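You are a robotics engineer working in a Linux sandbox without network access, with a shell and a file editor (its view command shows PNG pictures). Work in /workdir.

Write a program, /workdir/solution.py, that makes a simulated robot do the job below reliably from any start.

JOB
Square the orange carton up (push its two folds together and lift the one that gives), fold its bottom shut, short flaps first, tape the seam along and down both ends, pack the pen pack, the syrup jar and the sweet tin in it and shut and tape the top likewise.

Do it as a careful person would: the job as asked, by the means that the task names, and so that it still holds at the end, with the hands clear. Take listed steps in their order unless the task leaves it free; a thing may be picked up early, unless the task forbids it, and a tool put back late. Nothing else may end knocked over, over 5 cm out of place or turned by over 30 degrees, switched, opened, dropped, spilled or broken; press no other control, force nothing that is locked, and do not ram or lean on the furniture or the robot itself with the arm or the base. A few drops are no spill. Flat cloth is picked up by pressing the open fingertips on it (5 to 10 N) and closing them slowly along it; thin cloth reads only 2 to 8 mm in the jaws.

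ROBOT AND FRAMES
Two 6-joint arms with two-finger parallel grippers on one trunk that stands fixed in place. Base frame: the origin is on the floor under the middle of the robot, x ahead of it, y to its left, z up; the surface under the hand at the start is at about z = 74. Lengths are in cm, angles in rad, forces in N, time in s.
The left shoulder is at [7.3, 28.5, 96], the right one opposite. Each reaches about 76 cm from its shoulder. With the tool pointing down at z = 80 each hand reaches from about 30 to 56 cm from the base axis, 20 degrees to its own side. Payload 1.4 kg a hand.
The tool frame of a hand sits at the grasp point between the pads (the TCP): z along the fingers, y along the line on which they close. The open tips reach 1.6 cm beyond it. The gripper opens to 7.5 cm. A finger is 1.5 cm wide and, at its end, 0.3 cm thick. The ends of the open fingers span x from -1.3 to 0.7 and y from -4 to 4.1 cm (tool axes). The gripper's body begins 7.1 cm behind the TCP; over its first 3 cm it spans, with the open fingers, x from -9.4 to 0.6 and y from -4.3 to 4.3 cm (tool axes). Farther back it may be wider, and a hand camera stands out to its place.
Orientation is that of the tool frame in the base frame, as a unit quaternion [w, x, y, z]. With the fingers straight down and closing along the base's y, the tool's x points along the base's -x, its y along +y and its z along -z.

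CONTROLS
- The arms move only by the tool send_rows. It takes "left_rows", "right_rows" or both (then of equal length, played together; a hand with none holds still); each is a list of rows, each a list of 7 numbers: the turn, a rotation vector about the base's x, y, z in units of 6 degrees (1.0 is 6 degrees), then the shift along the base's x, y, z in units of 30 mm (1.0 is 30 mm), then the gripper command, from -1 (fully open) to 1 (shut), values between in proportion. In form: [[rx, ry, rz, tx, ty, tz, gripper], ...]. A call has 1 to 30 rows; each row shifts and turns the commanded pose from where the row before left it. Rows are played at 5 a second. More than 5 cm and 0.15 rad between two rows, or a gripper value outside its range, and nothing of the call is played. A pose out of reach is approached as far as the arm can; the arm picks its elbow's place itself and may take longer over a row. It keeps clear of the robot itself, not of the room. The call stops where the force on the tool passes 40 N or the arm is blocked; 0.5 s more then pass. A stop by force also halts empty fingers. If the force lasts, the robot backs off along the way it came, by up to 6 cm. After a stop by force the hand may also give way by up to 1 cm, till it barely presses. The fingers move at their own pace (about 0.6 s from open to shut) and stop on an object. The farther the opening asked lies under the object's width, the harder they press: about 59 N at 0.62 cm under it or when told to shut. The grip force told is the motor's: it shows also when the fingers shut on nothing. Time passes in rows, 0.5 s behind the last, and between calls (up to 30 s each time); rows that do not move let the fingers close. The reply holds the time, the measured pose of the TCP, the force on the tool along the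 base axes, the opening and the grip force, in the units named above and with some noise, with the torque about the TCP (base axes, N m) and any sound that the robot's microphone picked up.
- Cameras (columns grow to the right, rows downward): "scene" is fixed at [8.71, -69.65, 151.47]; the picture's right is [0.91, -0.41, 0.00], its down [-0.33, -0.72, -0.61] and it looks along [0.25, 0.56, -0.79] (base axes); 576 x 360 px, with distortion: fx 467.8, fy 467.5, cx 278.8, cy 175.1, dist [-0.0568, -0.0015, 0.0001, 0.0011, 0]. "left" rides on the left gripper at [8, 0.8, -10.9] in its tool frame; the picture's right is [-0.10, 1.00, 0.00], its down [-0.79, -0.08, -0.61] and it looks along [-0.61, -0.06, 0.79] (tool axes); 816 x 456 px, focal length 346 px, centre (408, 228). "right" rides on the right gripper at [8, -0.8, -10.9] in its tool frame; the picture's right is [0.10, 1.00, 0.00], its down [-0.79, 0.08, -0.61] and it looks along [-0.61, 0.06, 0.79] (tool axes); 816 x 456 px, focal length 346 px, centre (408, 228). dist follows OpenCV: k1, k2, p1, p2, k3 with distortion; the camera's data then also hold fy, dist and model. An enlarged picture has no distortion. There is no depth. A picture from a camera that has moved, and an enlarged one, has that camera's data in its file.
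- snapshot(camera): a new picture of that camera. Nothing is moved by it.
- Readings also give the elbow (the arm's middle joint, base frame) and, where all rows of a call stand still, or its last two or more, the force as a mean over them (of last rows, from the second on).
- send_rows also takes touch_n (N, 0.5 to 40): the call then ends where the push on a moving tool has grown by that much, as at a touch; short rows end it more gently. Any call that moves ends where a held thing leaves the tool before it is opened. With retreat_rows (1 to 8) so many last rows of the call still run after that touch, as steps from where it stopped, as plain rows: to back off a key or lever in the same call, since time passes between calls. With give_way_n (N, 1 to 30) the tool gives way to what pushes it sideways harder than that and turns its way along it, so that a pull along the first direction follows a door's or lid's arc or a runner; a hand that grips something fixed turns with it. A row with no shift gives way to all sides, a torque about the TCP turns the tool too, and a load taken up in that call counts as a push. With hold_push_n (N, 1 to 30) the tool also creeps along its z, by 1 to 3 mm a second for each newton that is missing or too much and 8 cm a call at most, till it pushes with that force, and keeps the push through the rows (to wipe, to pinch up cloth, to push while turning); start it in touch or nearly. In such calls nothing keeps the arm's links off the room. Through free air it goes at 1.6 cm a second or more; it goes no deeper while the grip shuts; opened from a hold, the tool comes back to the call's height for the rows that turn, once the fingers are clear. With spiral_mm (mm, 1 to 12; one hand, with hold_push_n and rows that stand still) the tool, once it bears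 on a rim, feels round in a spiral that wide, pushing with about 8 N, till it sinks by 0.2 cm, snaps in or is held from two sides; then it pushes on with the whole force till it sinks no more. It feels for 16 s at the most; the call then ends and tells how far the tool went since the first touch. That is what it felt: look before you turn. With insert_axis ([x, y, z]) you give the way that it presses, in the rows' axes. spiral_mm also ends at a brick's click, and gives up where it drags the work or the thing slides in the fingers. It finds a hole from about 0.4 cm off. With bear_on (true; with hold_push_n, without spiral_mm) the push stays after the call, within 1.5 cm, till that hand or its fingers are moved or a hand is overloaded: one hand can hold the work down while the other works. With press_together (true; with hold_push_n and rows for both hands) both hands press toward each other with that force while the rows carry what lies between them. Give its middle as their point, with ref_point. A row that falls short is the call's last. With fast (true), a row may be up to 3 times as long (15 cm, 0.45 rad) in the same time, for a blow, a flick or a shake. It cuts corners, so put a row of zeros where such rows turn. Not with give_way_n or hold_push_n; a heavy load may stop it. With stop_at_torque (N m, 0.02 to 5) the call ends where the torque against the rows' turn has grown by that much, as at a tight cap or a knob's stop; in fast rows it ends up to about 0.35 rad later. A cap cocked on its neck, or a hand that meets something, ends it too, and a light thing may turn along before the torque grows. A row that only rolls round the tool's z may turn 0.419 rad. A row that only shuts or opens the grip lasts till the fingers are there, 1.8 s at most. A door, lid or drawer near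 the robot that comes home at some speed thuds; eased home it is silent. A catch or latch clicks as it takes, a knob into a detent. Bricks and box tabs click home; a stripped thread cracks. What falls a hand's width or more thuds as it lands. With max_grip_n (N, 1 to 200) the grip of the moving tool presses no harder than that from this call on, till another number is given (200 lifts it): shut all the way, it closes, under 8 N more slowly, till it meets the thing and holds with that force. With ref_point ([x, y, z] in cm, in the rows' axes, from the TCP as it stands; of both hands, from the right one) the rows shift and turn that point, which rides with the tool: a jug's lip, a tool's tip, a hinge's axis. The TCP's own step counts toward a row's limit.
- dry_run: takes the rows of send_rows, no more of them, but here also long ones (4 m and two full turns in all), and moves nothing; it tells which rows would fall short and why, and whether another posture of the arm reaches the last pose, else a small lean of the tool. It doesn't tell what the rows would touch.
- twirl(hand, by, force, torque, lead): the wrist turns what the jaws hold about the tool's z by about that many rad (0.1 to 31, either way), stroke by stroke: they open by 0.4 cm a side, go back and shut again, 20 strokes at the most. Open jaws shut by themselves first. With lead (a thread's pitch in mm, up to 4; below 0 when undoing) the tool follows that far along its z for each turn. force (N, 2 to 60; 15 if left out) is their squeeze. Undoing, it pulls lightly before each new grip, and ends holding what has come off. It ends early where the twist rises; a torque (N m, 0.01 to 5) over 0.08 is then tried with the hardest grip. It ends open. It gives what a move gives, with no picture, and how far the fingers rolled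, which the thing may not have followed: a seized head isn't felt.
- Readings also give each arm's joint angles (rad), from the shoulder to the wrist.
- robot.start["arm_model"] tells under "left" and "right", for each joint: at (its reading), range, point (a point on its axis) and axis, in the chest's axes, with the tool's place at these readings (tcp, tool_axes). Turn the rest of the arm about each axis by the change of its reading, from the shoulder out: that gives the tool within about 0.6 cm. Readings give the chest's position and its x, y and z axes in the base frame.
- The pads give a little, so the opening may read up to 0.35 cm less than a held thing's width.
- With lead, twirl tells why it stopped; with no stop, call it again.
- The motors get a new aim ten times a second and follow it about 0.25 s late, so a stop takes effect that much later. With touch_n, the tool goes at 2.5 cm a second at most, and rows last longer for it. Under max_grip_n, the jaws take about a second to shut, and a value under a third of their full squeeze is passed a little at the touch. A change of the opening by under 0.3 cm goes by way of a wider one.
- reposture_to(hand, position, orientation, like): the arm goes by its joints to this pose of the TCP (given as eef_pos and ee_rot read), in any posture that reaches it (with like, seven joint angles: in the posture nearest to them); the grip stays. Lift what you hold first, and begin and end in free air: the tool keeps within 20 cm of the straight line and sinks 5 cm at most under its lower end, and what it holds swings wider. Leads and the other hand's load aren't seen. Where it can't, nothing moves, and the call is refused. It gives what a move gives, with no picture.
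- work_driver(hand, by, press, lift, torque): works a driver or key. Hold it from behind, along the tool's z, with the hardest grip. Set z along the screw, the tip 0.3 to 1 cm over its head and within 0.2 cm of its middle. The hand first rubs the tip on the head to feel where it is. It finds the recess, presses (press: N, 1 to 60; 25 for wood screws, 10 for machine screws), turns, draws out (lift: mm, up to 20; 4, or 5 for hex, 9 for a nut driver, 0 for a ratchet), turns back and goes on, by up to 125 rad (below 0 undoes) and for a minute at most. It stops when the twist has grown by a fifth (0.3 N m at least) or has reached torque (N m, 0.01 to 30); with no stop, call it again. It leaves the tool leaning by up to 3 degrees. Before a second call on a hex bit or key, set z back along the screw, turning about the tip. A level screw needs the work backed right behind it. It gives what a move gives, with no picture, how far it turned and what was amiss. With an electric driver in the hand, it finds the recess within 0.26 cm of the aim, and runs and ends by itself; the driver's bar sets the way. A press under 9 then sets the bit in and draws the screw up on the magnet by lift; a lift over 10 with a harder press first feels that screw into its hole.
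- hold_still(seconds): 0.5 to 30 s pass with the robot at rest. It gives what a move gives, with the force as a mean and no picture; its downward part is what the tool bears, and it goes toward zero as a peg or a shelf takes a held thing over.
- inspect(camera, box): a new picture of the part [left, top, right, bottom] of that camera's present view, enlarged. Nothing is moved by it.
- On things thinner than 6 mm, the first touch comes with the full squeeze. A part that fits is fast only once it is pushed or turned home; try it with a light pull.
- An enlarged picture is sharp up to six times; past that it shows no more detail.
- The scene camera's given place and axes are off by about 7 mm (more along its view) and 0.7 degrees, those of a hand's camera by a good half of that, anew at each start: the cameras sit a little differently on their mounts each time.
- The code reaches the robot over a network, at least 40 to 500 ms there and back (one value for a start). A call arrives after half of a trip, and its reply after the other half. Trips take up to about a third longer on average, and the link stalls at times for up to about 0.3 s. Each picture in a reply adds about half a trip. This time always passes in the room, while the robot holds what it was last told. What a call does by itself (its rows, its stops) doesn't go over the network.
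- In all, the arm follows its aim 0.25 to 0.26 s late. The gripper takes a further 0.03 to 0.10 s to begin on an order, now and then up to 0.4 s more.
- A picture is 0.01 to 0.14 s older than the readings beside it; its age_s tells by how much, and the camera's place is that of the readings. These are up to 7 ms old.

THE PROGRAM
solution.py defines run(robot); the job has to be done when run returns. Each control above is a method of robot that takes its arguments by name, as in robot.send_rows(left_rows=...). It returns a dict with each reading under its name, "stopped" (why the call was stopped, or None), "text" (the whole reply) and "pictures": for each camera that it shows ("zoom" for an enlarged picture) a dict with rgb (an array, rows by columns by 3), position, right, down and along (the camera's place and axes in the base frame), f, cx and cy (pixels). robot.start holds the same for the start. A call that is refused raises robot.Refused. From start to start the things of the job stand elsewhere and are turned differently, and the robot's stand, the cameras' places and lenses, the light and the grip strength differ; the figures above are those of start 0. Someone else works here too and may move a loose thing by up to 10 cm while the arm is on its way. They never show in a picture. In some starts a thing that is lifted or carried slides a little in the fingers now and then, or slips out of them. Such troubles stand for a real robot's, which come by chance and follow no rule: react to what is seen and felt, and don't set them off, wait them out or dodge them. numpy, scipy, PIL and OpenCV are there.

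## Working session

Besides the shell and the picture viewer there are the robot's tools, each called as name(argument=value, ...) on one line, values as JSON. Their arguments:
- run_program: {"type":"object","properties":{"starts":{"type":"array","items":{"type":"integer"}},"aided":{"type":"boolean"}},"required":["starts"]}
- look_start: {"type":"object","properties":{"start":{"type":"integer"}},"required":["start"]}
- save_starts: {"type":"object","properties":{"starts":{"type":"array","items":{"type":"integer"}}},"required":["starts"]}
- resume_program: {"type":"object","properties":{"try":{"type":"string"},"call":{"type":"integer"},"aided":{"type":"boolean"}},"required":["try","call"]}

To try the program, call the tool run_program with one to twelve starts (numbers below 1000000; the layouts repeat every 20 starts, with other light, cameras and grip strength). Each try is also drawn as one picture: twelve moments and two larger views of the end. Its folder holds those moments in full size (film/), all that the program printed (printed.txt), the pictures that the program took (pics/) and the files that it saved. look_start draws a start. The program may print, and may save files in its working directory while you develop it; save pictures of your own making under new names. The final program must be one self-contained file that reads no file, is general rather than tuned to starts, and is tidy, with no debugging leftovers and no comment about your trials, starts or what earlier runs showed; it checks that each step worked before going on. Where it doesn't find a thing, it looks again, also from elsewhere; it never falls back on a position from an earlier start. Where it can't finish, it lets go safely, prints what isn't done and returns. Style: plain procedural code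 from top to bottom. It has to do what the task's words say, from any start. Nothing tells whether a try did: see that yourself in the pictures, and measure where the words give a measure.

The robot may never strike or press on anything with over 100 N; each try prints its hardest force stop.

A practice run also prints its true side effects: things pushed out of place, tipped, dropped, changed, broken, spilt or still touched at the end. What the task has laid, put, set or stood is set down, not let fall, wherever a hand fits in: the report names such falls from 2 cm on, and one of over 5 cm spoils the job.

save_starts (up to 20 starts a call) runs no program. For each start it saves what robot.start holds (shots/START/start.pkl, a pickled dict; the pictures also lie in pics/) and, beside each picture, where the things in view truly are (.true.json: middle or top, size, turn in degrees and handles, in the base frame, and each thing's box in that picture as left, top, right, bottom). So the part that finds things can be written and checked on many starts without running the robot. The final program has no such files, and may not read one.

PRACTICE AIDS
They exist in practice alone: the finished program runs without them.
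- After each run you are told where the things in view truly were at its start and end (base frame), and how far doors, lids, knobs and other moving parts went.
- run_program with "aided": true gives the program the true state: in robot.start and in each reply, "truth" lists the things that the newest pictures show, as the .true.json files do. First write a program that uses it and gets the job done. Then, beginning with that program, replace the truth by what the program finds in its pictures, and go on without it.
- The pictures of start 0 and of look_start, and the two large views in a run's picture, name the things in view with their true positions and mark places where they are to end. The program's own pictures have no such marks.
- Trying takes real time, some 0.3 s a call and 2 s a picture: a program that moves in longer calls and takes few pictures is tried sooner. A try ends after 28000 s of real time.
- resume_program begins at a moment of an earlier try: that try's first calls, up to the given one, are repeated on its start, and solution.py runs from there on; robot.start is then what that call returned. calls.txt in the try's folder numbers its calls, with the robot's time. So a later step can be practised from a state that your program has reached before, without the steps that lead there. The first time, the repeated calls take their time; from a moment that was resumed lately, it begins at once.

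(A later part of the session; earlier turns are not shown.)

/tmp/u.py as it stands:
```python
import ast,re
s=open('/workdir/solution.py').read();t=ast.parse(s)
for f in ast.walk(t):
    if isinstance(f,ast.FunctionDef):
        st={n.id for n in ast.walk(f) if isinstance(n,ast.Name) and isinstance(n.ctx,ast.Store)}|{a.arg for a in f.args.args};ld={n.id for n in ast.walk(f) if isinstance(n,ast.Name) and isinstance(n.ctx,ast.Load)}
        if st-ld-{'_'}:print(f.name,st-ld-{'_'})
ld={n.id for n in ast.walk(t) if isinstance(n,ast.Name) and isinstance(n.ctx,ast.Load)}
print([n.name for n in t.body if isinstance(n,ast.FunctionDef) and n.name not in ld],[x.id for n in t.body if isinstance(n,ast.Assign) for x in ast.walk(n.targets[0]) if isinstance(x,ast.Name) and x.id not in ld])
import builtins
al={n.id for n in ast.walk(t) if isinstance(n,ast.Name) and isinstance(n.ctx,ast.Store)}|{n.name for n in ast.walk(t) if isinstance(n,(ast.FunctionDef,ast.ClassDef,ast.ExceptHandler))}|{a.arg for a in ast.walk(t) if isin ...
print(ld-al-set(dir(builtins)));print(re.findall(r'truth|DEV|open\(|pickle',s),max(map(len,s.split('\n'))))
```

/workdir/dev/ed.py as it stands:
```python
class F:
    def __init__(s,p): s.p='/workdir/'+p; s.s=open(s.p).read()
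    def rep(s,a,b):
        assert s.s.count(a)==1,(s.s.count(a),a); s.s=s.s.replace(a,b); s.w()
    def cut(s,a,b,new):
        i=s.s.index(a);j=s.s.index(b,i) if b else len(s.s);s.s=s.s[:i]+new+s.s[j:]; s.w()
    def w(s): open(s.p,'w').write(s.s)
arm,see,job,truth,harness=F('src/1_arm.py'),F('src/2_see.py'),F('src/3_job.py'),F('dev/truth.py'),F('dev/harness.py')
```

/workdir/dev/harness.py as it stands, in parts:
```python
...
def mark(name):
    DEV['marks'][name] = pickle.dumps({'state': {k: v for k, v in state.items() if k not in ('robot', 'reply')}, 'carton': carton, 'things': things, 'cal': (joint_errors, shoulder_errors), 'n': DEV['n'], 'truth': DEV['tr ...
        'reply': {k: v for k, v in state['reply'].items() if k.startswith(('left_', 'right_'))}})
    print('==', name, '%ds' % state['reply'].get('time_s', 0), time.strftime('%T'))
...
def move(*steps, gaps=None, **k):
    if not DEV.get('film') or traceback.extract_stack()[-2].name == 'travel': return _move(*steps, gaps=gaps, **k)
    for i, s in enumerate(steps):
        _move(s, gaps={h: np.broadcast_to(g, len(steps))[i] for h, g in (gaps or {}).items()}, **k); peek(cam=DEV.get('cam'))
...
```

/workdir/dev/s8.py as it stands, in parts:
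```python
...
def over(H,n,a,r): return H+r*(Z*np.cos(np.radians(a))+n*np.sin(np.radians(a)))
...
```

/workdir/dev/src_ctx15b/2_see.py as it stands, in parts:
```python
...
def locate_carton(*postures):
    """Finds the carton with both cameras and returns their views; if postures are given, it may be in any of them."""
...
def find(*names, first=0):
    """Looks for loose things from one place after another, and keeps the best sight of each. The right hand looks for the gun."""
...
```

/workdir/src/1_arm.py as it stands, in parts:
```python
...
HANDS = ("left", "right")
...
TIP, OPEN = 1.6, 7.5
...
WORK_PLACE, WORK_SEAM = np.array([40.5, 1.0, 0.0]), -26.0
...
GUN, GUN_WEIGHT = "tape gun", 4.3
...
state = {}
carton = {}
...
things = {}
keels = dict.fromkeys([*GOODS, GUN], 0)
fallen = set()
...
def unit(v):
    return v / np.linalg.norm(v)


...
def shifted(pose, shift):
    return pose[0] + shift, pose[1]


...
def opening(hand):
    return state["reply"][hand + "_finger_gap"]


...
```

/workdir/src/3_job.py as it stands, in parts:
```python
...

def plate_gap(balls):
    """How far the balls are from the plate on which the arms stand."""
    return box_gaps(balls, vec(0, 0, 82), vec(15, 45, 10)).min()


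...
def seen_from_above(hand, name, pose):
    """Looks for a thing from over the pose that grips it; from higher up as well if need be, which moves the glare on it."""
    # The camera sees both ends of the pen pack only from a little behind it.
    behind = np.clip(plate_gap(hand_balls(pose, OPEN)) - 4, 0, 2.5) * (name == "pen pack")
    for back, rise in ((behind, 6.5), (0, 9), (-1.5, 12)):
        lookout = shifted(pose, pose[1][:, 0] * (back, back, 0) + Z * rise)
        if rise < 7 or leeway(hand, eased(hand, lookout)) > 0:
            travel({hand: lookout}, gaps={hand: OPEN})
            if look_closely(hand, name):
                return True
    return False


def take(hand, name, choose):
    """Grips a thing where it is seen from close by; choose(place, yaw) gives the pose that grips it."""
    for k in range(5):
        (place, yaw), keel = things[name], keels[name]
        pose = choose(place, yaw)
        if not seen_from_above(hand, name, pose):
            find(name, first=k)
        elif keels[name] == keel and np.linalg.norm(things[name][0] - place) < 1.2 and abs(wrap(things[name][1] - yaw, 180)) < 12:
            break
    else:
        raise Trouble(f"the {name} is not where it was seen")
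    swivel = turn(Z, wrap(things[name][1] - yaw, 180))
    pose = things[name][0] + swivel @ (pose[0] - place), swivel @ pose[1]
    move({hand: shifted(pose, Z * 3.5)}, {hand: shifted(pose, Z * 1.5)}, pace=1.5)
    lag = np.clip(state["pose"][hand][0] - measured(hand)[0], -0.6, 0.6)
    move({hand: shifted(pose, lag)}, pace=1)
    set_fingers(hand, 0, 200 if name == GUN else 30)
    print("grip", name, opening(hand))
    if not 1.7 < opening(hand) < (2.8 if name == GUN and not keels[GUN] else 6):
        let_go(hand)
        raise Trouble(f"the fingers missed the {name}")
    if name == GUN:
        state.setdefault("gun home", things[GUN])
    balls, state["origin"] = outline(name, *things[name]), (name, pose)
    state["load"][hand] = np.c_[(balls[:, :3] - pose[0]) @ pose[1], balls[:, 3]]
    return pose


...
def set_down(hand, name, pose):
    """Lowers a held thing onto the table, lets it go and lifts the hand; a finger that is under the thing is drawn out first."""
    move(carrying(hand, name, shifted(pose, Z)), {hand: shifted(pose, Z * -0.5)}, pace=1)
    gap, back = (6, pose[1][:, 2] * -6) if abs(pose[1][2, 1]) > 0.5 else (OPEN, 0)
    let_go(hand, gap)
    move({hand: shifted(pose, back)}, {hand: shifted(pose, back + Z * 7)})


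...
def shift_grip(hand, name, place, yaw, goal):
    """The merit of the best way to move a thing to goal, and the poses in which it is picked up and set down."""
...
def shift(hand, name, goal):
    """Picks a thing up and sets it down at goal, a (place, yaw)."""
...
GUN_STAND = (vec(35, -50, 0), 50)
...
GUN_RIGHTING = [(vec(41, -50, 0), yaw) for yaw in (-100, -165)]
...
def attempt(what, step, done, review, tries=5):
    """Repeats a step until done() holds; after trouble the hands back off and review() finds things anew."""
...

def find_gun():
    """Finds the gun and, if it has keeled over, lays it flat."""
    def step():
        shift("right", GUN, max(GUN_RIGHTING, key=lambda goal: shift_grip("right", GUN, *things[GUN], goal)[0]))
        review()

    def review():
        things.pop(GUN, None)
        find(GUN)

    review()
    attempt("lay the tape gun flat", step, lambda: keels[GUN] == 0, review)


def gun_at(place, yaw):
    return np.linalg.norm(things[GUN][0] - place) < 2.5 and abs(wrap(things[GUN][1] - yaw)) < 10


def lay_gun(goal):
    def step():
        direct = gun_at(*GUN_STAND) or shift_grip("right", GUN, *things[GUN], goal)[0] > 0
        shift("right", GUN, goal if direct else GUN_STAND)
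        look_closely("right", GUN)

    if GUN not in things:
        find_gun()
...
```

View /workdir/v/a.png

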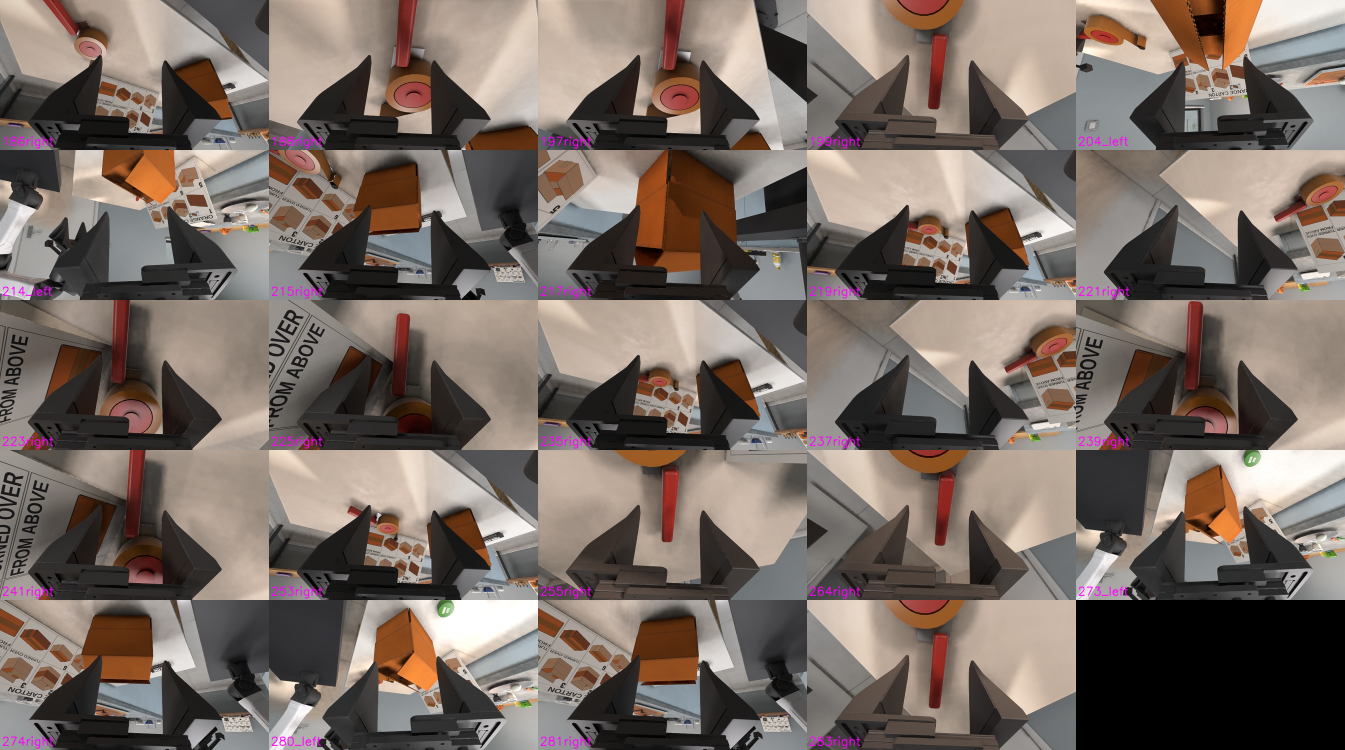

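```bash
cd /workdir; cat > /tmp/e.py <<'E'
from ed import *
job.rep('''def plate_gap(balls):''','''def over(pose, rise):
    """The pose from which a hand comes down to a grip, square to the line on which its fingers close."""
    across = pose[1][:, 1]
    return shifted(pose, unit(Z - across * across[2]) * rise)


def slanted(pose):
    """Whether one finger is so much lower than the other that they meet a thing at its edges."""
    return abs(pose[1][2, 1]) > 0.35


def plate_gap(balls):''')
job.rep('lookout = shifted(pose, pose[1][:, 0] * (back, back, 0) + Z * rise)','lookout = shifted(over(pose, rise), pose[1][:, 0] * (back, back, 0))')
job.rep('move({hand: shifted(pose, Z * 3.5)}, {hand: shifted(pose, Z * 1.5)}, pace=1.5)','move({hand: over(pose, 3.5)}, {hand: over(pose, 1.5)}, pace=1.5)')
job.rep('''    if not 1.7 < opening(hand) < (2.8 if name == GUN and not keels[GUN] else 6):
''','''    widest = 6 if name != GUN else 4.5 if keels[GUN] or slanted(pose) else 2.9
    if not 1.7 < opening(hand) < widest:
''')
job.rep('if abs(pose[1][2, 1]) > 0.5 else (OPEN, 0)','if slanted(pose) else (OPEN, 0)')
job.cut('def find_gun():','def gun_at','''def find_gun():
    """Finds the gun, slides it nearer if it can be gripped only at a slant, and lays it flat if it has keeled over."""
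    def goal():
        return max(GUN_RIGHTING if keels[GUN] else [GUN_STAND], key=lambda goal: shift_grip("right", GUN, *things[GUN], goal)[0])

    def grip(place, yaw):
        return shift_grip("right", GUN, place, yaw, goal())[1]

    def step():
        if slanted(grip(*things[GUN])):
            pose = take("right", GUN, grip)
            set_down("right", GUN, shifted(pose, (GUN_STAND[0] - things[GUN][0]) / 3))
        else:
            shift("right", GUN, goal())
        review()

    def review():
        things.pop(GUN, None)
        find(GUN)

    review()
    attempt("get at the tape gun", step, lambda: keels[GUN] == 0 and not slanted(grip(*things[GUN])), review, tries=7)


''')
E
./py /tmp/e.py; ./mk <<'E'
def experiment():
    carton.update(posture="inverted", centre=WORK_PLACE, seam=WORK_SEAM, near=90, far=90, left=48, right=48); fallen.add(GUN)
    for k in range(3):
        state["adrift"].update(HANDS); locate_carton()
    lay_gun(GUN_STAND); mark('end')
E
```

```text
(no output)
```

resume_program(try="096_start106", call=226, aided=true)

```text
start 106: the program ran to its end; ended at 518 s after 50 calls; force stops 0; side effects: none; picture: runs/099_start106/film.png
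truly, at the start (base frame, cm): orange carton middle [42.8, -22.3, 74.2], turned -102.0 degrees; pen pack middle [59.3, 13.6, 75.1], turned -83.0 degrees; orange carton inside top [37.9, -21.3, 81.8], turned -102.0 degrees; syrup jar middle [34.2, 9.0, 75.9], turned 12.0 degrees; sweet tin middle [57.2, -6.3, 75.4], turned -74.0 degrees; orange carton back bottom flap middle [30.4, -35.0, 75.1], turned to 0.0 degrees (shut 90.0, open 0.0); orange carton front bottom flap middle [33.6, -20.3, 74.2], turned to 0.0 degrees (shut 90.0, open 0.0); orange carton left bottom flap middle [34.6, -17.5, 74.8], turned to 0.0 degrees (shut 90.0, open 0.0); orange carton right bottom flap middle [30.1, -38.0, 74.4], turned to -0.0 degrees (shut 90.0, open 0.0); orange carton back wall middle [39.5, -37.0, 75.1], turned to 178.0 degrees (shut 90.0, open 0.0); orange carton left wall middle [43.4, -19.4, 74.8], turned to 2.0 degrees (shut 90.0, open 0.0); orange carton right wall middle [38.9, -39.9, 74.4], turned to 2.0 degrees (shut 90.0, open 0.0); orange carton back top flap middle [48.7, -39.0, 75.1], turned to 0.0 degrees (shut 90.0, open 0.0); orange carton front top flap middle [51.9, -24.4, 74.2], turned to 0.0 degrees (shut 90.0, open 0.0); orange carton left top flap middle [52.2, -21.3, 74.8], turned to 0.0 degrees (shut 90.0, open 0.0); orange carton right top flap middle [47.7, -41.9, 74.4], turned to -0.0 degrees (shut 90.0, open 0.0)
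truly, at the end (base frame, cm): orange carton middle [45.2, 5.3, 87.1], turned 159.0 degrees; pen pack middle [41.8, 20.7, 75.1], turned -1.0 degrees; sweet tin middle [57.1, 20.7, 75.4], turned -50.0 degrees; red tape gun middle [37.9, -44.2, 76.9], turned 50.0 degrees; orange carton right bottom flap middle [35.7, 0.7, 92.4], turned to 89.5 degrees (shut 90.0, open 0.0); orange carton right wall middle [32.2, 2.2, 87.1], turned to 87.4 degrees (shut 90.0, open 0.0); orange carton front bottom flap middle [44.1, 2.5, 95.0], turned to 53.3 degrees (shut 90.0, open 0.0); orange carton back bottom flap middle [40.1, -5.9, 95.0], turned to 53.3 degrees (shut 90.0, open 0.0); orange carton right top flap middle [32.2, 2.2, 78.2], turned to 0.1 degrees (shut 90.0, open 0.0); orange carton left bottom flap middle [48.6, -4.0, 92.2], turned to 91.8 degrees (shut 90.0, open 0.0); orange carton front top flap middle [45.2, 5.3, 77.8], turned to 0.5 degrees (shut 90.0, open 0.0); orange carton back wall middle [39.0, -8.7, 87.1], turned to 92.6 degrees (shut 90.0, open 0.0); orange carton back top flap middle [39.0, -8.6, 77.8], turned to 1.6 degrees (shut 90.0, open 0.0); orange carton left wall middle [52.1, -5.6, 87.1], turned to 87.4 degrees (shut 90.0, open 0.0)
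truly, parts that move: orange carton back bottom flap turns from 90 (shut) to 0 (open) degrees: 0 at the start, 0 to 53.3 on the way, 53.3 at the end; orange carton front bottom flap turns from 90 (shut) to 0 (open) degrees: 0 at the start, 0 to 53.3 on the way, 53.3 at the end; orange carton left bottom flap turns from 90 (shut) to 0 (open) degrees: 0 at the start, 0 to 91.8 on the way, 91.8 at the end; orange carton right bottom flap turns from 90 (shut) to 0 (open) degrees: -0 at the start, -0 to 89.5 on the way, 89.5 at the end; orange carton back wall turns from 90 (shut) to 0 (open) degrees: 178 at the start, 92.6 to 178 on the way, 92.6 at the end; orange carton left wall turns from 90 (shut) to 0 (open) degrees: 2 at the start, 2 to 87.4 on the way, 87.4 at the end; orange carton right wall turns from 90 (shut) to 0 (open) degrees: 2 at the start, 2 to 87.4 on the way, 87.4 at the end; orange carton back top flap turns from 90 (shut) to 0 (open) degrees: 0 at the start, 0 to 1.6 on the way, 1.6 at the end
```

```bash
cd /workdir; cut -c1-170 runs/099_start106/log.txt | tail -n +4 | head -30
```

```text
17 gun 73,-13,82 .82 
19 gun 74,-11,80 .98 E0.7
21 gun 74,-12,81 .96 E0.6
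24 grip tape gun 3.84
29 gun 66,-25,91 .91 E0.6
31 gun 67,-24,92 .95 E0.3
34 grip tape gun 2.21
39 gun 57,-33,82 .86 E0.6
41 gun 58,-32,85 .98 E0.4
44 grip tape gun 2.21
50 gun 35,-50,50 .99 E0.4
50 == end 517s 20:29:34
```

```bash
cd /workdir; ./mkfinal; python3 /tmp/u.py; cp solution.py dev/final_100.py; rm -rf dev/src_ctx15c; cp -r src dev/src_ctx15c
```

```text
1743 lines
['print(f"Trouble while trying to {what}: {trouble}.")', 'print(f"Stopped because {reason}. Not done: {\', \'.join(what ']
['run'] []
{'np', 'suppress', 're', 'cv2', 'Rotation', 'minimize', 'itertools'}
[] 169
```

run_program(starts=[122,123,125,126,127,128,130,133,134,135,138,139], aided=false)

```text
start 122: the program ran to its end; ended at 1032 s after 493 calls; force stops 0; side effects: none; picture: runs/100_start122/film.png
truly, at the start (base frame, cm): orange carton middle [39.9, -13.6, 74.2], turned -76.0 degrees; pen pack middle [55.5, 26.1, 75.1], turned -68.0 degrees; orange carton inside top [35.1, -14.8, 81.8], turned -76.0 degrees; syrup jar middle [37.2, 24.3, 75.9], turned -122.0 degrees; sweet tin middle [40.6, 6.5, 75.4], turned -42.0 degrees; orange carton front bottom flap middle [30.8, -15.8, 74.2], turned to 0.0 degrees (shut 90.0, open 0.0); orange carton left bottom flap middle [30.5, -12.8, 74.8], turned to 0.0 degrees (shut 90.0, open 0.0); orange carton left wall middle [39.2, -10.7, 74.8], turned to 2.0 degrees (shut 90.0, open 0.0); orange carton back bottom flap middle [34.4, -30.4, 75.1], turned to 0.0 degrees (shut 90.0, open 0.0); orange carton back wall middle [43.5, -28.1, 75.1], turned to 178.0 degrees (shut 90.0, open 0.0); orange carton right bottom flap middle [35.5, -33.2, 74.4], turned to -0.0 degrees (shut 90.0, open 0.0); orange carton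 right wall middle [44.2, -31.1, 74.4], turned to 2.0 degrees (shut 90.0, open 0.0); orange carton left top flap middle [47.9, -8.5, 74.8], turned to 0.0 degrees (shut 90.0, open 0.0); orange carton front top flap middle [49.0, -11.4, 74.2], turned to 0.0 degrees (shut 90.0, open 0.0); orange carton back top flap middle [52.6, -25.9, 75.1], turned to 0.0 degrees (shut 90.0, open 0.0); orange carton right top flap middle [53.0, -28.9, 74.4], turned to -0.0 degrees (shut 90.0, open 0.0)
truly, at the end (base frame, cm): orange carton middle [43.7, 8.9, 79.7], turned -30.0 degrees; orange carton left top flap middle [34.1, 5.7, 84.8], turned to 92.1 degrees (shut 90.0, open 0.0); orange carton left wall middle [30.8, 7.5, 79.7], turned to 88.6 degrees (shut 90.0, open 0.0); orange carton back top flap middle [38.3, -1.2, 85.3], turned to 90.2 degrees (shut 90.0, open 0.0); orange carton front top flap middle [41.8, 5.6, 85.3], turned to 90.4 degrees (shut 90.0, open 0.0); orange carton back wall middle [36.4, -4.5, 79.7], turned to 91.4 degrees (shut 90.0, open 0.0); orange carton right top flap middle [46.0, -1.3, 84.7], turned to 93.7 degrees (shut 90.0, open 0.0); orange carton back bottom flap middle [38.3, -1.2, 74.2], turned to 90.0 degrees (shut 90.0, open 0.0); orange carton right wall middle [49.3, -3.1, 79.7], turned to 88.6 degrees (shut 90.0, open 0.0)
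truly, parts that move: orange carton front bottom flap turns from 90 (shut) to 0 (open) degrees: 0 at the start, -8.1 to 90.5 on the way, 90 at the end; orange carton left bottom flap turns from 90 (shut) to 0 (open) degrees: 0 at the start, -1.9 to 172 on the way, 89.7 at the end; orange carton left wall turns from 90 (shut) to 0 (open) degrees: 2 at the start, 2 to 135 on the way, 88.6 at the end; orange carton back bottom flap turns from 90 (shut) to 0 (open) degrees: 0 at the start, -1.2 to 90.5 on the way, 90 at the end; orange carton back wall turns from 90 (shut) to 0 (open) degrees: 178 at the start, 45 to 178 on the way, 91.4 at the end; orange carton right bottom flap turns from 90 (shut) to 0 (open) degrees: -0 at the start, -0 to 172 on the way, 89.7 at the end; orange carton right wall turns from 90 (shut) to 0 (open) degrees: 2 at the start, 2 to 135 on the way, 88.6 at the end; orange carton left top flap turns from 90 (shut) to 0 (open) degrees: 0 at the start, -1.5 to 172 on the way, 92.1 at the end

start 123: the program ran to its end; ended at 1503 s after 698 calls; force stops 0; side effects: none; picture: runs/100_start123/film.png
truly, at the start (base frame, cm): orange carton middle [36.3, -14.2, 74.2], turned -74.0 degrees; pen pack middle [55.1, 28.9, 75.1], turned -26.0 degrees; orange carton inside top [31.6, -15.6, 81.8], turned -74.0 degrees; syrup jar middle [38.4, 11.5, 75.9], turned 105.0 degrees; sweet tin middle [37.2, 2.0, 75.4], turned 91.0 degrees; orange carton left bottom flap middle [26.9, -13.9, 74.8], turned to 0.0 degrees (shut 90.0, open 0.0); orange carton left wall middle [35.5, -11.3, 74.8], turned to 2.0 degrees (shut 90.0, open 0.0); orange carton front bottom flap middle [27.3, -16.9, 74.2], turned to 0.0 degrees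 (shut 90.0, open 0.0); orange carton left top flap middle [44.1, -8.8, 74.8], turned to 0.0 degrees (shut 90.0, open 0.0); orange carton front top flap middle [45.3, -11.5, 74.2], turned to 0.0 degrees (shut 90.0, open 0.0); orange carton back bottom flap middle [31.6, -31.2, 75.1], turned to 0.0 degrees (shut 90.0, open 0.0); orange carton back wall middle [40.6, -28.6, 75.1], turned to 178.0 degrees (shut 90.0, open 0.0); orange carton back top flap middle [49.6, -25.9, 75.1], turned to 0.0 degrees (shut 90.0, open 0.0); leaflet middle [67.8, -12.1, 87.3], turned -94.0 degrees; red tape gun middle [42.0, -46.2, 76.9], turned 2.0 degrees
truly, at the end (base frame, cm): orange carton middle [43.9, 8.6, 79.7], turned -25.0 degrees; orange carton left top flap middle [34.7, 4.5, 84.8], turned to 91.1 degrees (shut 90.0, open 0.0); orange carton back top flap middle [39.4, -2.1, 85.3], turned to 90.3 degrees (shut 90.0, open 0.0); orange carton left wall middle [31.2, 6.0, 79.7], turned to 88.5 degrees (shut 90.0, open 0.0); orange carton front top flap middle [42.3, 5.1, 85.3], turned to 90.4 degrees (shut 90.0, open 0.0); orange carton back wall middle [37.8, -5.5, 79.7], turned to 91.5 degrees (shut 90.0, open 0.0); orange carton right top flap middle [47.0, -1.5, 84.7], turned to 93.0 degrees (shut 90.0, open 0.0); orange carton right wall middle [50.5, -3.0, 79.7], turned to 88.5 degrees (shut 90.0, open 0.0)
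truly, parts that move: orange carton left bottom flap turns from 90 (shut) to 0 (open) degrees: 0 at the start, -1.2 to 172 on the way, 89.7 at the end; orange carton left wall turns from 90 (shut) to 0 (open) degrees: 2 at the start, 2 to 135 on the way, 88.5 at the end; orange carton front bottom flap turns from 90 (shut) to 0 (open) degrees: 0 at the start, -7.3 to 90.4 on the way, 90 at the end; orange carton left top flap turns from 90 (shut) to 0 (open) degrees: 0 at the start, -1.9 to 165.6 on the way, 91.1 at the end; orange carton front top flap turns from 90 (shut) to 0 (open) degrees: 0 at the start, -7.1 to 90.4 on the way, 90.4 at the end; orange carton back bottom flap turns from 90 (shut) to 0 (open) degrees: 0 at the start, -2.9 to 90.5 on the way, 90 at the end; orange carton back wall turns from 90 (shut) to 0 (open) degrees: 178 at the start, 45 to 178 on the way, 91.5 at the end; orange carton back top flap turns from 90 (shut) to 0 (open) degrees: 0 at the start, -5.7 to 90.5 on the way, 90.3 at the end
Trouble while trying to tape the seam: stopped in row 30 (right hand): the held thing left the tool; the commanded pose is now the measured one.
Trouble while trying to get at the tape gun: the right hand cannot reach that far.
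Trouble while trying to tape the seam: stopped in row 30 (right hand): the held thing left the tool; the commanded pose is now the measured one.
Trouble while trying to get at the tape gun: stopped in row 1 (right hand): the held thing left the tool; the commanded pose is now the measured one.
Trouble while trying to move the tape gun: stopped in row 1 (right hand): the held thing left the tool; the commanded pose is now the measured one.

start 125: the program ran to its end; ended at 1061 s after 557 calls; force stops 0; side effects: none; picture: runs/100_start125/film.png
truly, at the start (base frame, cm): orange carton middle [48.9, -13.7, 74.2], turned -81.0 degrees; pen pack middle [61.1, 6.4, 75.1], turned -178.0 degrees; orange carton inside top [44.0, -14.5, 81.8], turned -81.0 degrees; syrup jar middle [50.7, 20.3, 75.9], turned 130.0 degrees; sweet tin middle [47.5, 2.7, 75.4], turned -25.0 degrees; orange carton left bottom flap middle [39.6, -12.2, 74.8], turned to 0.0 degrees (shut 90.0, open 0.0); orange carton front bottom flap middle [39.7, -15.2, 74.2], turned to 0.0 degrees (shut 90.0, open 0.0); orange carton back bottom flap middle [42.1, -30.0, 75.1], turned to 0.0 degrees (shut 90.0, open 0.0); orange carton left wall middle [48.5, -10.7, 74.8], turned to 2.0 degrees (shut 90.0, open 0.0); orange carton back wall middle [51.3, -28.5, 75.1], turned to 178.0 degrees (shut 90.0, open 0.0); orange carton left top flap middle [57.3, -9.3, 74.8], turned to 0.0 degrees (shut 90.0, open 0.0); orange carton front top flap middle [58.2, -12.2, 74.2], turned to 0.0 degrees (shut 90.0, open 0.0); orange carton back top flap middle [60.6, -27.0, 75.1], turned to 0.0 degrees (shut 90.0, open 0.0)
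truly, at the end (base frame, cm): orange carton middle [44.0, 8.1, 79.7], turned -27.0 degrees; orange carton left top flap middle [34.7, 4.4, 84.9], turned to 90.1 degrees (shut 90.0, open 0.0); orange carton back top flap middle [39.3, -2.5, 85.3], turned to 90.1 degrees (shut 90.0, open 0.0); orange carton left wall middle [31.3, 5.9, 79.7], turned to 87.4 degrees (shut 90.0, open 0.0); orange carton front top flap middle [42.3, 4.7, 85.3], turned to 90.3 degrees (shut 90.0, open 0.0); orange carton back wall middle [37.6, -5.9, 79.7], turned to 92.6 degrees (shut 90.0, open 0.0); orange carton right top flap middle [46.8, -2.2, 84.9], turned to 90.0 degrees (shut 90.0, open 0.0); orange carton right wall middle [50.3, -3.8, 79.7], turned to 87.4 degrees (shut 90.0, open 0.0)
truly, parts that move: orange carton left bottom flap turns from 90 (shut) to 0 (open) degrees: 0 at the start, -0.6 to 172 on the way, 89.7 at the end; orange carton front bottom flap turns from 90 (shut) to 0 (open) degrees: 0 at the start, -6.8 to 90.3 on the way, 90 at the end; orange carton back bottom flap turns from 90 (shut) to 0 (open) degrees: 0 at the start, 0 to 90.4 on the way, 90 at the end; orange carton left wall turns from 90 (shut) to 0 (open) degrees: 2 at the start, 2 to 135 on the way, 87.4 at the end; orange carton back wall turns from 90 (shut) to 0 (open) degrees: 178 at the start, 45 to 178 on the way, 92.6 at the end; orange carton left top flap turns from 90 (shut) to 0 (open) degrees: 0 at the start, -1.5 to 172 on the way, 90.1 at the end; orange carton front top flap turns from 90 (shut) to 0 (open) degrees: 0 at the start, -6.8 to 90.3 on the way, 90.3 at the end; orange carton back top flap turns from 90 (shut) to 0 (open) degrees: 0 at the start, -0.3 to 90.4 on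 the way, 90.1 at the end
Trouble while trying to tape the seam: stopped in row 11 (right hand): the held thing left the tool; the commanded pose is now the measured one.

start 126: the program ran to its end; ended at 1041 s after 556 calls; force stops 0; side effects: none; picture: runs/100_start126/film.png
truly, at the start (base frame, cm): orange carton middle [42.8, -22.3, 74.2], turned -102.0 degrees; pen pack middle [59.3, 13.6, 75.1], turned -83.0 degrees; orange carton inside top [37.9, -21.3, 81.8], turned -102.0 degrees; syrup jar middle [34.2, 9.0, 75.9], turned 12.0 degrees; sweet tin middle [57.2, -6.3, 75.4], turned -74.0 degrees; orange carton left bottom flap middle [34.6, -17.5, 74.8], turned to 0.0 degrees (shut 90.0, open 0.0); orange carton front bottom flap middle [33.6, -20.3, 74.2], turned to 0.0 degrees (shut 90.0, open 0.0); orange carton left wall middle [43.4, -19.4, 74.8], turned to 2.0 degrees (shut 90.0, open 0.0); orange carton back bottom flap middle [30.4, -35.0, 75.1], turned to 0.0 degrees (shut 90.0, open 0.0); orange carton back wall middle [39.5, -37.0, 75.1], turned to 178.0 degrees (shut 90.0, open 0.0); orange carton right bottom flap middle [30.1, -38.0, 74.4], turned to -0.0 degrees (shut 90.0, open 0.0); orange carton left top flap middle [52.2, -21.3, 74.8], turned to 0.0 degrees (shut 90.0, open 0.0); orange carton right wall middle [38.9, -39.9, 74.4], turned to 2.0 degrees (shut 90.0, open 0.0); orange carton front top flap middle [51.9, -24.4, 74.2], turned to 0.0 degrees (shut 90.0, open 0.0); orange carton back top flap middle [48.7, -39.0, 75.1], turned to 0.0 degrees (shut 90.0, open 0.0); orange carton right top flap middle [47.7, -41.9, 74.4], turned to -0.0 degrees (shut 90.0, open 0.0)
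truly, at the end (base frame, cm): orange carton middle [43.5, 8.2, 79.7], turned -26.0 degrees; orange carton left top flap middle [34.0, 4.3, 84.8], turned to 91.4 degrees (shut 90.0, open 0.0); orange carton back top flap middle [38.5, -2.2, 85.3], turned to 90.4 degrees (shut 90.0, open 0.0); orange carton left wall middle [30.5, 6.0, 79.7], turned to 89.5 degrees (shut 90.0, open 0.0); orange carton front top flap middle [41.8, 4.8, 85.3], turned to 90.4 degrees (shut 90.0, open 0.0); orange carton back wall middle [36.8, -5.6, 79.7], turned to 90.5 degrees (shut 90.0, open 0.0); orange carton right top flap middle [46.3, -1.8, 84.6], turned to 94.4 degrees (shut 90.0, open 0.0); orange carton right wall middle [49.7, -3.5, 79.7], turned to 89.5 degrees (shut 90.0, open 0.0)
truly, parts that move: orange carton left bottom flap turns from 90 (shut) to 0 (open) degrees: 0 at the start, -0.9 to 172 on the way, 89.7 at the end; orange carton front bottom flap turns from 90 (shut) to 0 (open) degrees: 0 at the start, -8.5 to 90.4 on the way, 90 at the end; orange carton left wall turns from 90 (shut) to 0 (open) degrees: 2 at the start, 2 to 135 on the way, 89.5 at the end; orange carton back bottom flap turns from 90 (shut) to 0 (open) degrees: 0 at the start, -1.4 to 90.4 on the way, 90 at the end; orange carton back wall turns from 90 (shut) to 0 (open) degrees: 178 at the start, 45 to 178 on the way, 90.5 at the end; orange carton right bottom flap turns from 90 (shut) to 0 (open) degrees: -0 at the start, -0 to 172 on the way, 89.7 at the end; orange carton left top flap turns from 90 (shut) to 0 (open) degrees: 0 at the start, -1.5 to 170.8 on the way, 91.4 at the end; orange carton right wall turns from 90 (shut) to 0 (open) degrees: 2 at the start, 2 to 135 on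 the way, 89.5 at the end
Stopped because several tries to move the tape gun failed. Not done: put the tape gun back.

start 127: the program ran to its end; ended at 923 s after 526 calls; force stops 0; side effects: none; picture: runs/100_start127/film.png
truly, at the start (base frame, cm): orange carton middle [28.5, -22.1, 74.2], turned -70.0 degrees; pen pack middle [39.1, -0.4, 75.1], turned -37.0 degrees; orange carton inside top [23.8, -23.8, 81.8], turned -70.0 degrees; syrup jar middle [26.9, 6.9, 75.9], turned 147.0 degrees; sweet tin middle [53.7, 8.9, 75.4], turned 131.0 degrees; orange carton back bottom flap middle [24.8, -39.4, 75.1], turned to 0.0 degrees (shut 90.0, open 0.0); orange carton front bottom flap middle [19.7, -25.3, 74.2], turned to 0.0 degrees (shut 90.0, open 0.0); orange carton back wall middle [33.6, -36.2, 75.1], turned to 178.0 degrees (shut 90.0, open 0.0); orange carton left bottom flap middle [19.0, -22.4, 74.8], turned to 0.0 degrees (shut 90.0, open 0.0); orange carton left wall middle [27.5, -19.3, 74.8], turned to 2.0 degrees (shut 90.0, open 0.0); orange carton back top flap middle [42.5, -33.0, 75.1], turned to 0.0 degrees (shut 90.0, open 0.0); orange carton front top flap middle [37.3, -18.9, 74.2], turned to 0.0 degrees (shut 90.0, open 0.0); orange carton left top flap middle [35.9, -16.2, 74.8], turned to 0.0 degrees (shut 90.0, open 0.0); leaflet middle [63.9, -21.9, 87.3], turned -97.0 degrees
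truly, at the end (base frame, cm): orange carton middle [44.3, 9.9, 79.7], turned -31.0 degrees; orange carton left top flap middle [34.7, 6.8, 84.8], turned to 91.2 degrees (shut 90.0, open 0.0); orange carton left wall middle [31.4, 8.7, 79.7], turned to 87.8 degrees (shut 90.0, open 0.0); orange carton front top flap middle [42.3, 6.7, 85.3], turned to 90.3 degrees (shut 90.0, open 0.0); orange carton back top flap middle [38.8, -0.3, 85.3], turned to 90.3 degrees (shut 90.0, open 0.0); orange carton back wall middle [36.9, -3.5, 79.7], turned to 92.2 degrees (shut 90.0, open 0.0); orange carton right top flap middle [46.4, -0.4, 84.6], turned to 94.0 degrees (shut 90.0, open 0.0); orange carton back bottom flap middle [38.8, -0.3, 74.2], turned to 90.0 degrees (shut 90.0, open 0.0); orange carton right wall middle [49.8, -2.3, 79.7], turned to 87.8 degrees (shut 90.0, open 0.0)
truly, parts that move: orange carton back bottom flap turns from 90 (shut) to 0 (open) degrees: 0 at the start, -0.2 to 90.4 on the way, 90 at the end; orange carton front bottom flap turns from 90 (shut) to 0 (open) degrees: 0 at the start, -8.1 to 90.4 on the way, 90 at the end; orange carton back wall turns from 90 (shut) to 0 (open) degrees: 178 at the start, 45 to 178 on the way, 92.2 at the end; orange carton left bottom flap turns from 90 (shut) to 0 (open) degrees: 0 at the start, -1.4 to 172 on the way, 89.7 at the end; orange carton left wall turns from 90 (shut) to 0 (open) degrees: 2 at the start, 2 to 135 on the way, 87.8 at the end; orange carton back top flap turns from 90 (shut) to 0 (open) degrees: 0 at the start, -0.5 to 90.5 on the way, 90.3 at the end; orange carton front top flap turns from 90 (shut) to 0 (open) degrees: 0 at the start, -7.2 to 90.4 on the way, 90.3 at the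 end; orange carton left top flap turns from 90 (shut) to 0 (open) degrees: 0 at the start, -1.6 to 172 on the way, 91.2 at the end

start 128: the program ran to its end; ended at 945 s after 498 calls; force stops 0; side effects: none; picture: runs/100_start128/film.png
truly, at the start (base frame, cm): pen pack middle [54.5, 5.7, 75.1], turned 153.0 degrees; orange carton inside top [29.1, -15.0, 81.8], turned -88.0 degrees; syrup jar middle [36.6, 4.8, 75.9], turned -26.0 degrees; sweet tin middle [33.8, 13.0, 75.4], turned 158.0 degrees; orange carton left bottom flap middle [25.0, -12.1, 74.8], turned to 0.0 degrees (shut 90.0, open 0.0); orange carton front bottom flap middle [24.7, -15.1, 74.2], turned to 0.0 degrees (shut 90.0, open 0.0); orange carton left wall middle [34.0, -11.9, 74.8], turned to 2.0 degrees (shut 90.0, open 0.0); orange carton back bottom flap middle [25.1, -30.1, 75.1], turned to 0.0 degrees (shut 90.0, open 0.0); orange carton back wall middle [34.5, -29.9, 75.1], turned to 178.0 degrees (shut 90.0, open 0.0); orange carton left top flap middle [43.0, -11.6, 74.8], turned to 0.0 degrees (shut 90.0, open 0.0); orange carton front top flap middle [43.4, -14.6, 74.2], turned to 0.0 degrees (shut 90.0, open 0.0); orange carton right bottom flap middle [25.6, -33.1, 74.4], turned to -0.0 degrees (shut 90.0, open 0.0); orange carton right wall middle [34.6, -32.9, 74.4], turned to 2.0 degrees (shut 90.0, open 0.0); orange carton back top flap middle [43.9, -29.6, 75.1], turned to 0.0 degrees (shut 90.0, open 0.0); orange carton right top flap middle [43.5, -32.6, 74.4], turned to -0.0 degrees (shut 90.0, open 0.0); leaflet middle [69.0, -25.8, 87.3], turned -81.0 degrees
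truly, at the end (base frame, cm): orange carton middle [44.4, 9.5, 79.7], turned -31.0 degrees; orange carton left top flap middle [34.8, 6.5, 84.8], turned to 91.9 degrees (shut 90.0, open 0.0); orange carton left wall middle [31.5, 8.3, 79.7], turned to 88.2 degrees (shut 90.0, open 0.0); orange carton front top flap middle [42.4, 6.2, 85.3], turned to 90.4 degrees (shut 90.0, open 0.0); orange carton back top flap middle [38.8, -0.6, 85.3], turned to 90.3 degrees (shut 90.0, open 0.0); orange carton back wall middle [36.8, -3.9, 79.7], turned to 91.8 degrees (shut 90.0, open 0.0); orange carton right top flap middle [46.5, -0.8, 84.6], turned to 94.4 degrees (shut 90.0, open 0.0); orange carton right wall middle [49.8, -2.7, 79.7], turned to 88.2 degrees (shut 90.0, open 0.0)
truly, parts that move: orange carton left bottom flap turns from 90 (shut) to 0 (open) degrees: 0 at the start, -3.1 to 172 on the way, 89.7 at the end; orange carton front bottom flap turns from 90 (shut) to 0 (open) degrees: 0 at the start, -7.4 to 90.5 on the way, 90.1 at the end; orange carton left wall turns from 90 (shut) to 0 (open) degrees: 2 at the start, 2 to 135 on the way, 88.2 at the end; orange carton back bottom flap turns from 90 (shut) to 0 (open) degrees: 0 at the start, -5.5 to 90.4 on the way, 90 at the end; orange carton back wall turns from 90 (shut) to 0 (open) degrees: 178 at the start, 45 to 178 on the way, 91.8 at the end; orange carton left top flap turns from 90 (shut) to 0 (open) degrees: 0 at the start, -1.8 to 172 on the way, 91.9 at the end; orange carton front top flap turns from 90 (shut) to 0 (open) degrees: 0 at the start, -7.3 to 90.4 on the way, 90.4 at the end; orange carton right bottom flap turns from 90 (shut) to 0 (open) degrees: -0 at the start, -0 to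 172 on the way, 89.7 at the end

start 130: the program ran to its end; ended at 952 s after 525 calls; force stops 0; side effects: none; picture: runs/100_start130/film.png
truly, at the start (base frame, cm): orange carton middle [35.7, -21.4, 74.2], turned -109.0 degrees; pen pack middle [51.5, 17.4, 75.1], turned 95.0 degrees; orange carton inside top [31.0, -19.8, 81.8], turned -109.0 degrees; syrup jar middle [51.6, -2.0, 75.9], turned 129.0 degrees; sweet tin middle [29.8, 8.3, 75.4], turned 45.0 degrees; orange carton left wall middle [36.6, -18.5, 74.8], turned to 2.0 degrees (shut 90.0, open 0.0); orange carton front bottom flap middle [26.8, -18.3, 74.2], turned to 0.0 degrees (shut 90.0, open 0.0); orange carton left bottom flap middle [28.1, -15.6, 74.8], turned to 0.0 degrees (shut 90.0, open 0.0); orange carton back wall middle [30.8, -35.6, 75.1], turned to 178.0 degrees (shut 90.0, open 0.0); orange carton back bottom flap middle [21.9, -32.5, 75.1], turned to 0.0 degrees (shut 90.0, open 0.0); orange carton left top flap middle [45.2, -21.5, 74.8], turned to 0.0 degrees (shut 90.0, open 0.0); orange carton front top flap middle [44.5, -24.4, 74.2], turned to 0.0 degrees (shut 90.0, open 0.0); orange carton back top flap middle [39.7, -38.6, 75.1], turned to 0.0 degrees (shut 90.0, open 0.0); red tape gun middle [37.1, -57.8, 76.9], turned -2.0 degrees; leaflet middle [68.9, -15.2, 87.3], turned -94.0 degrees
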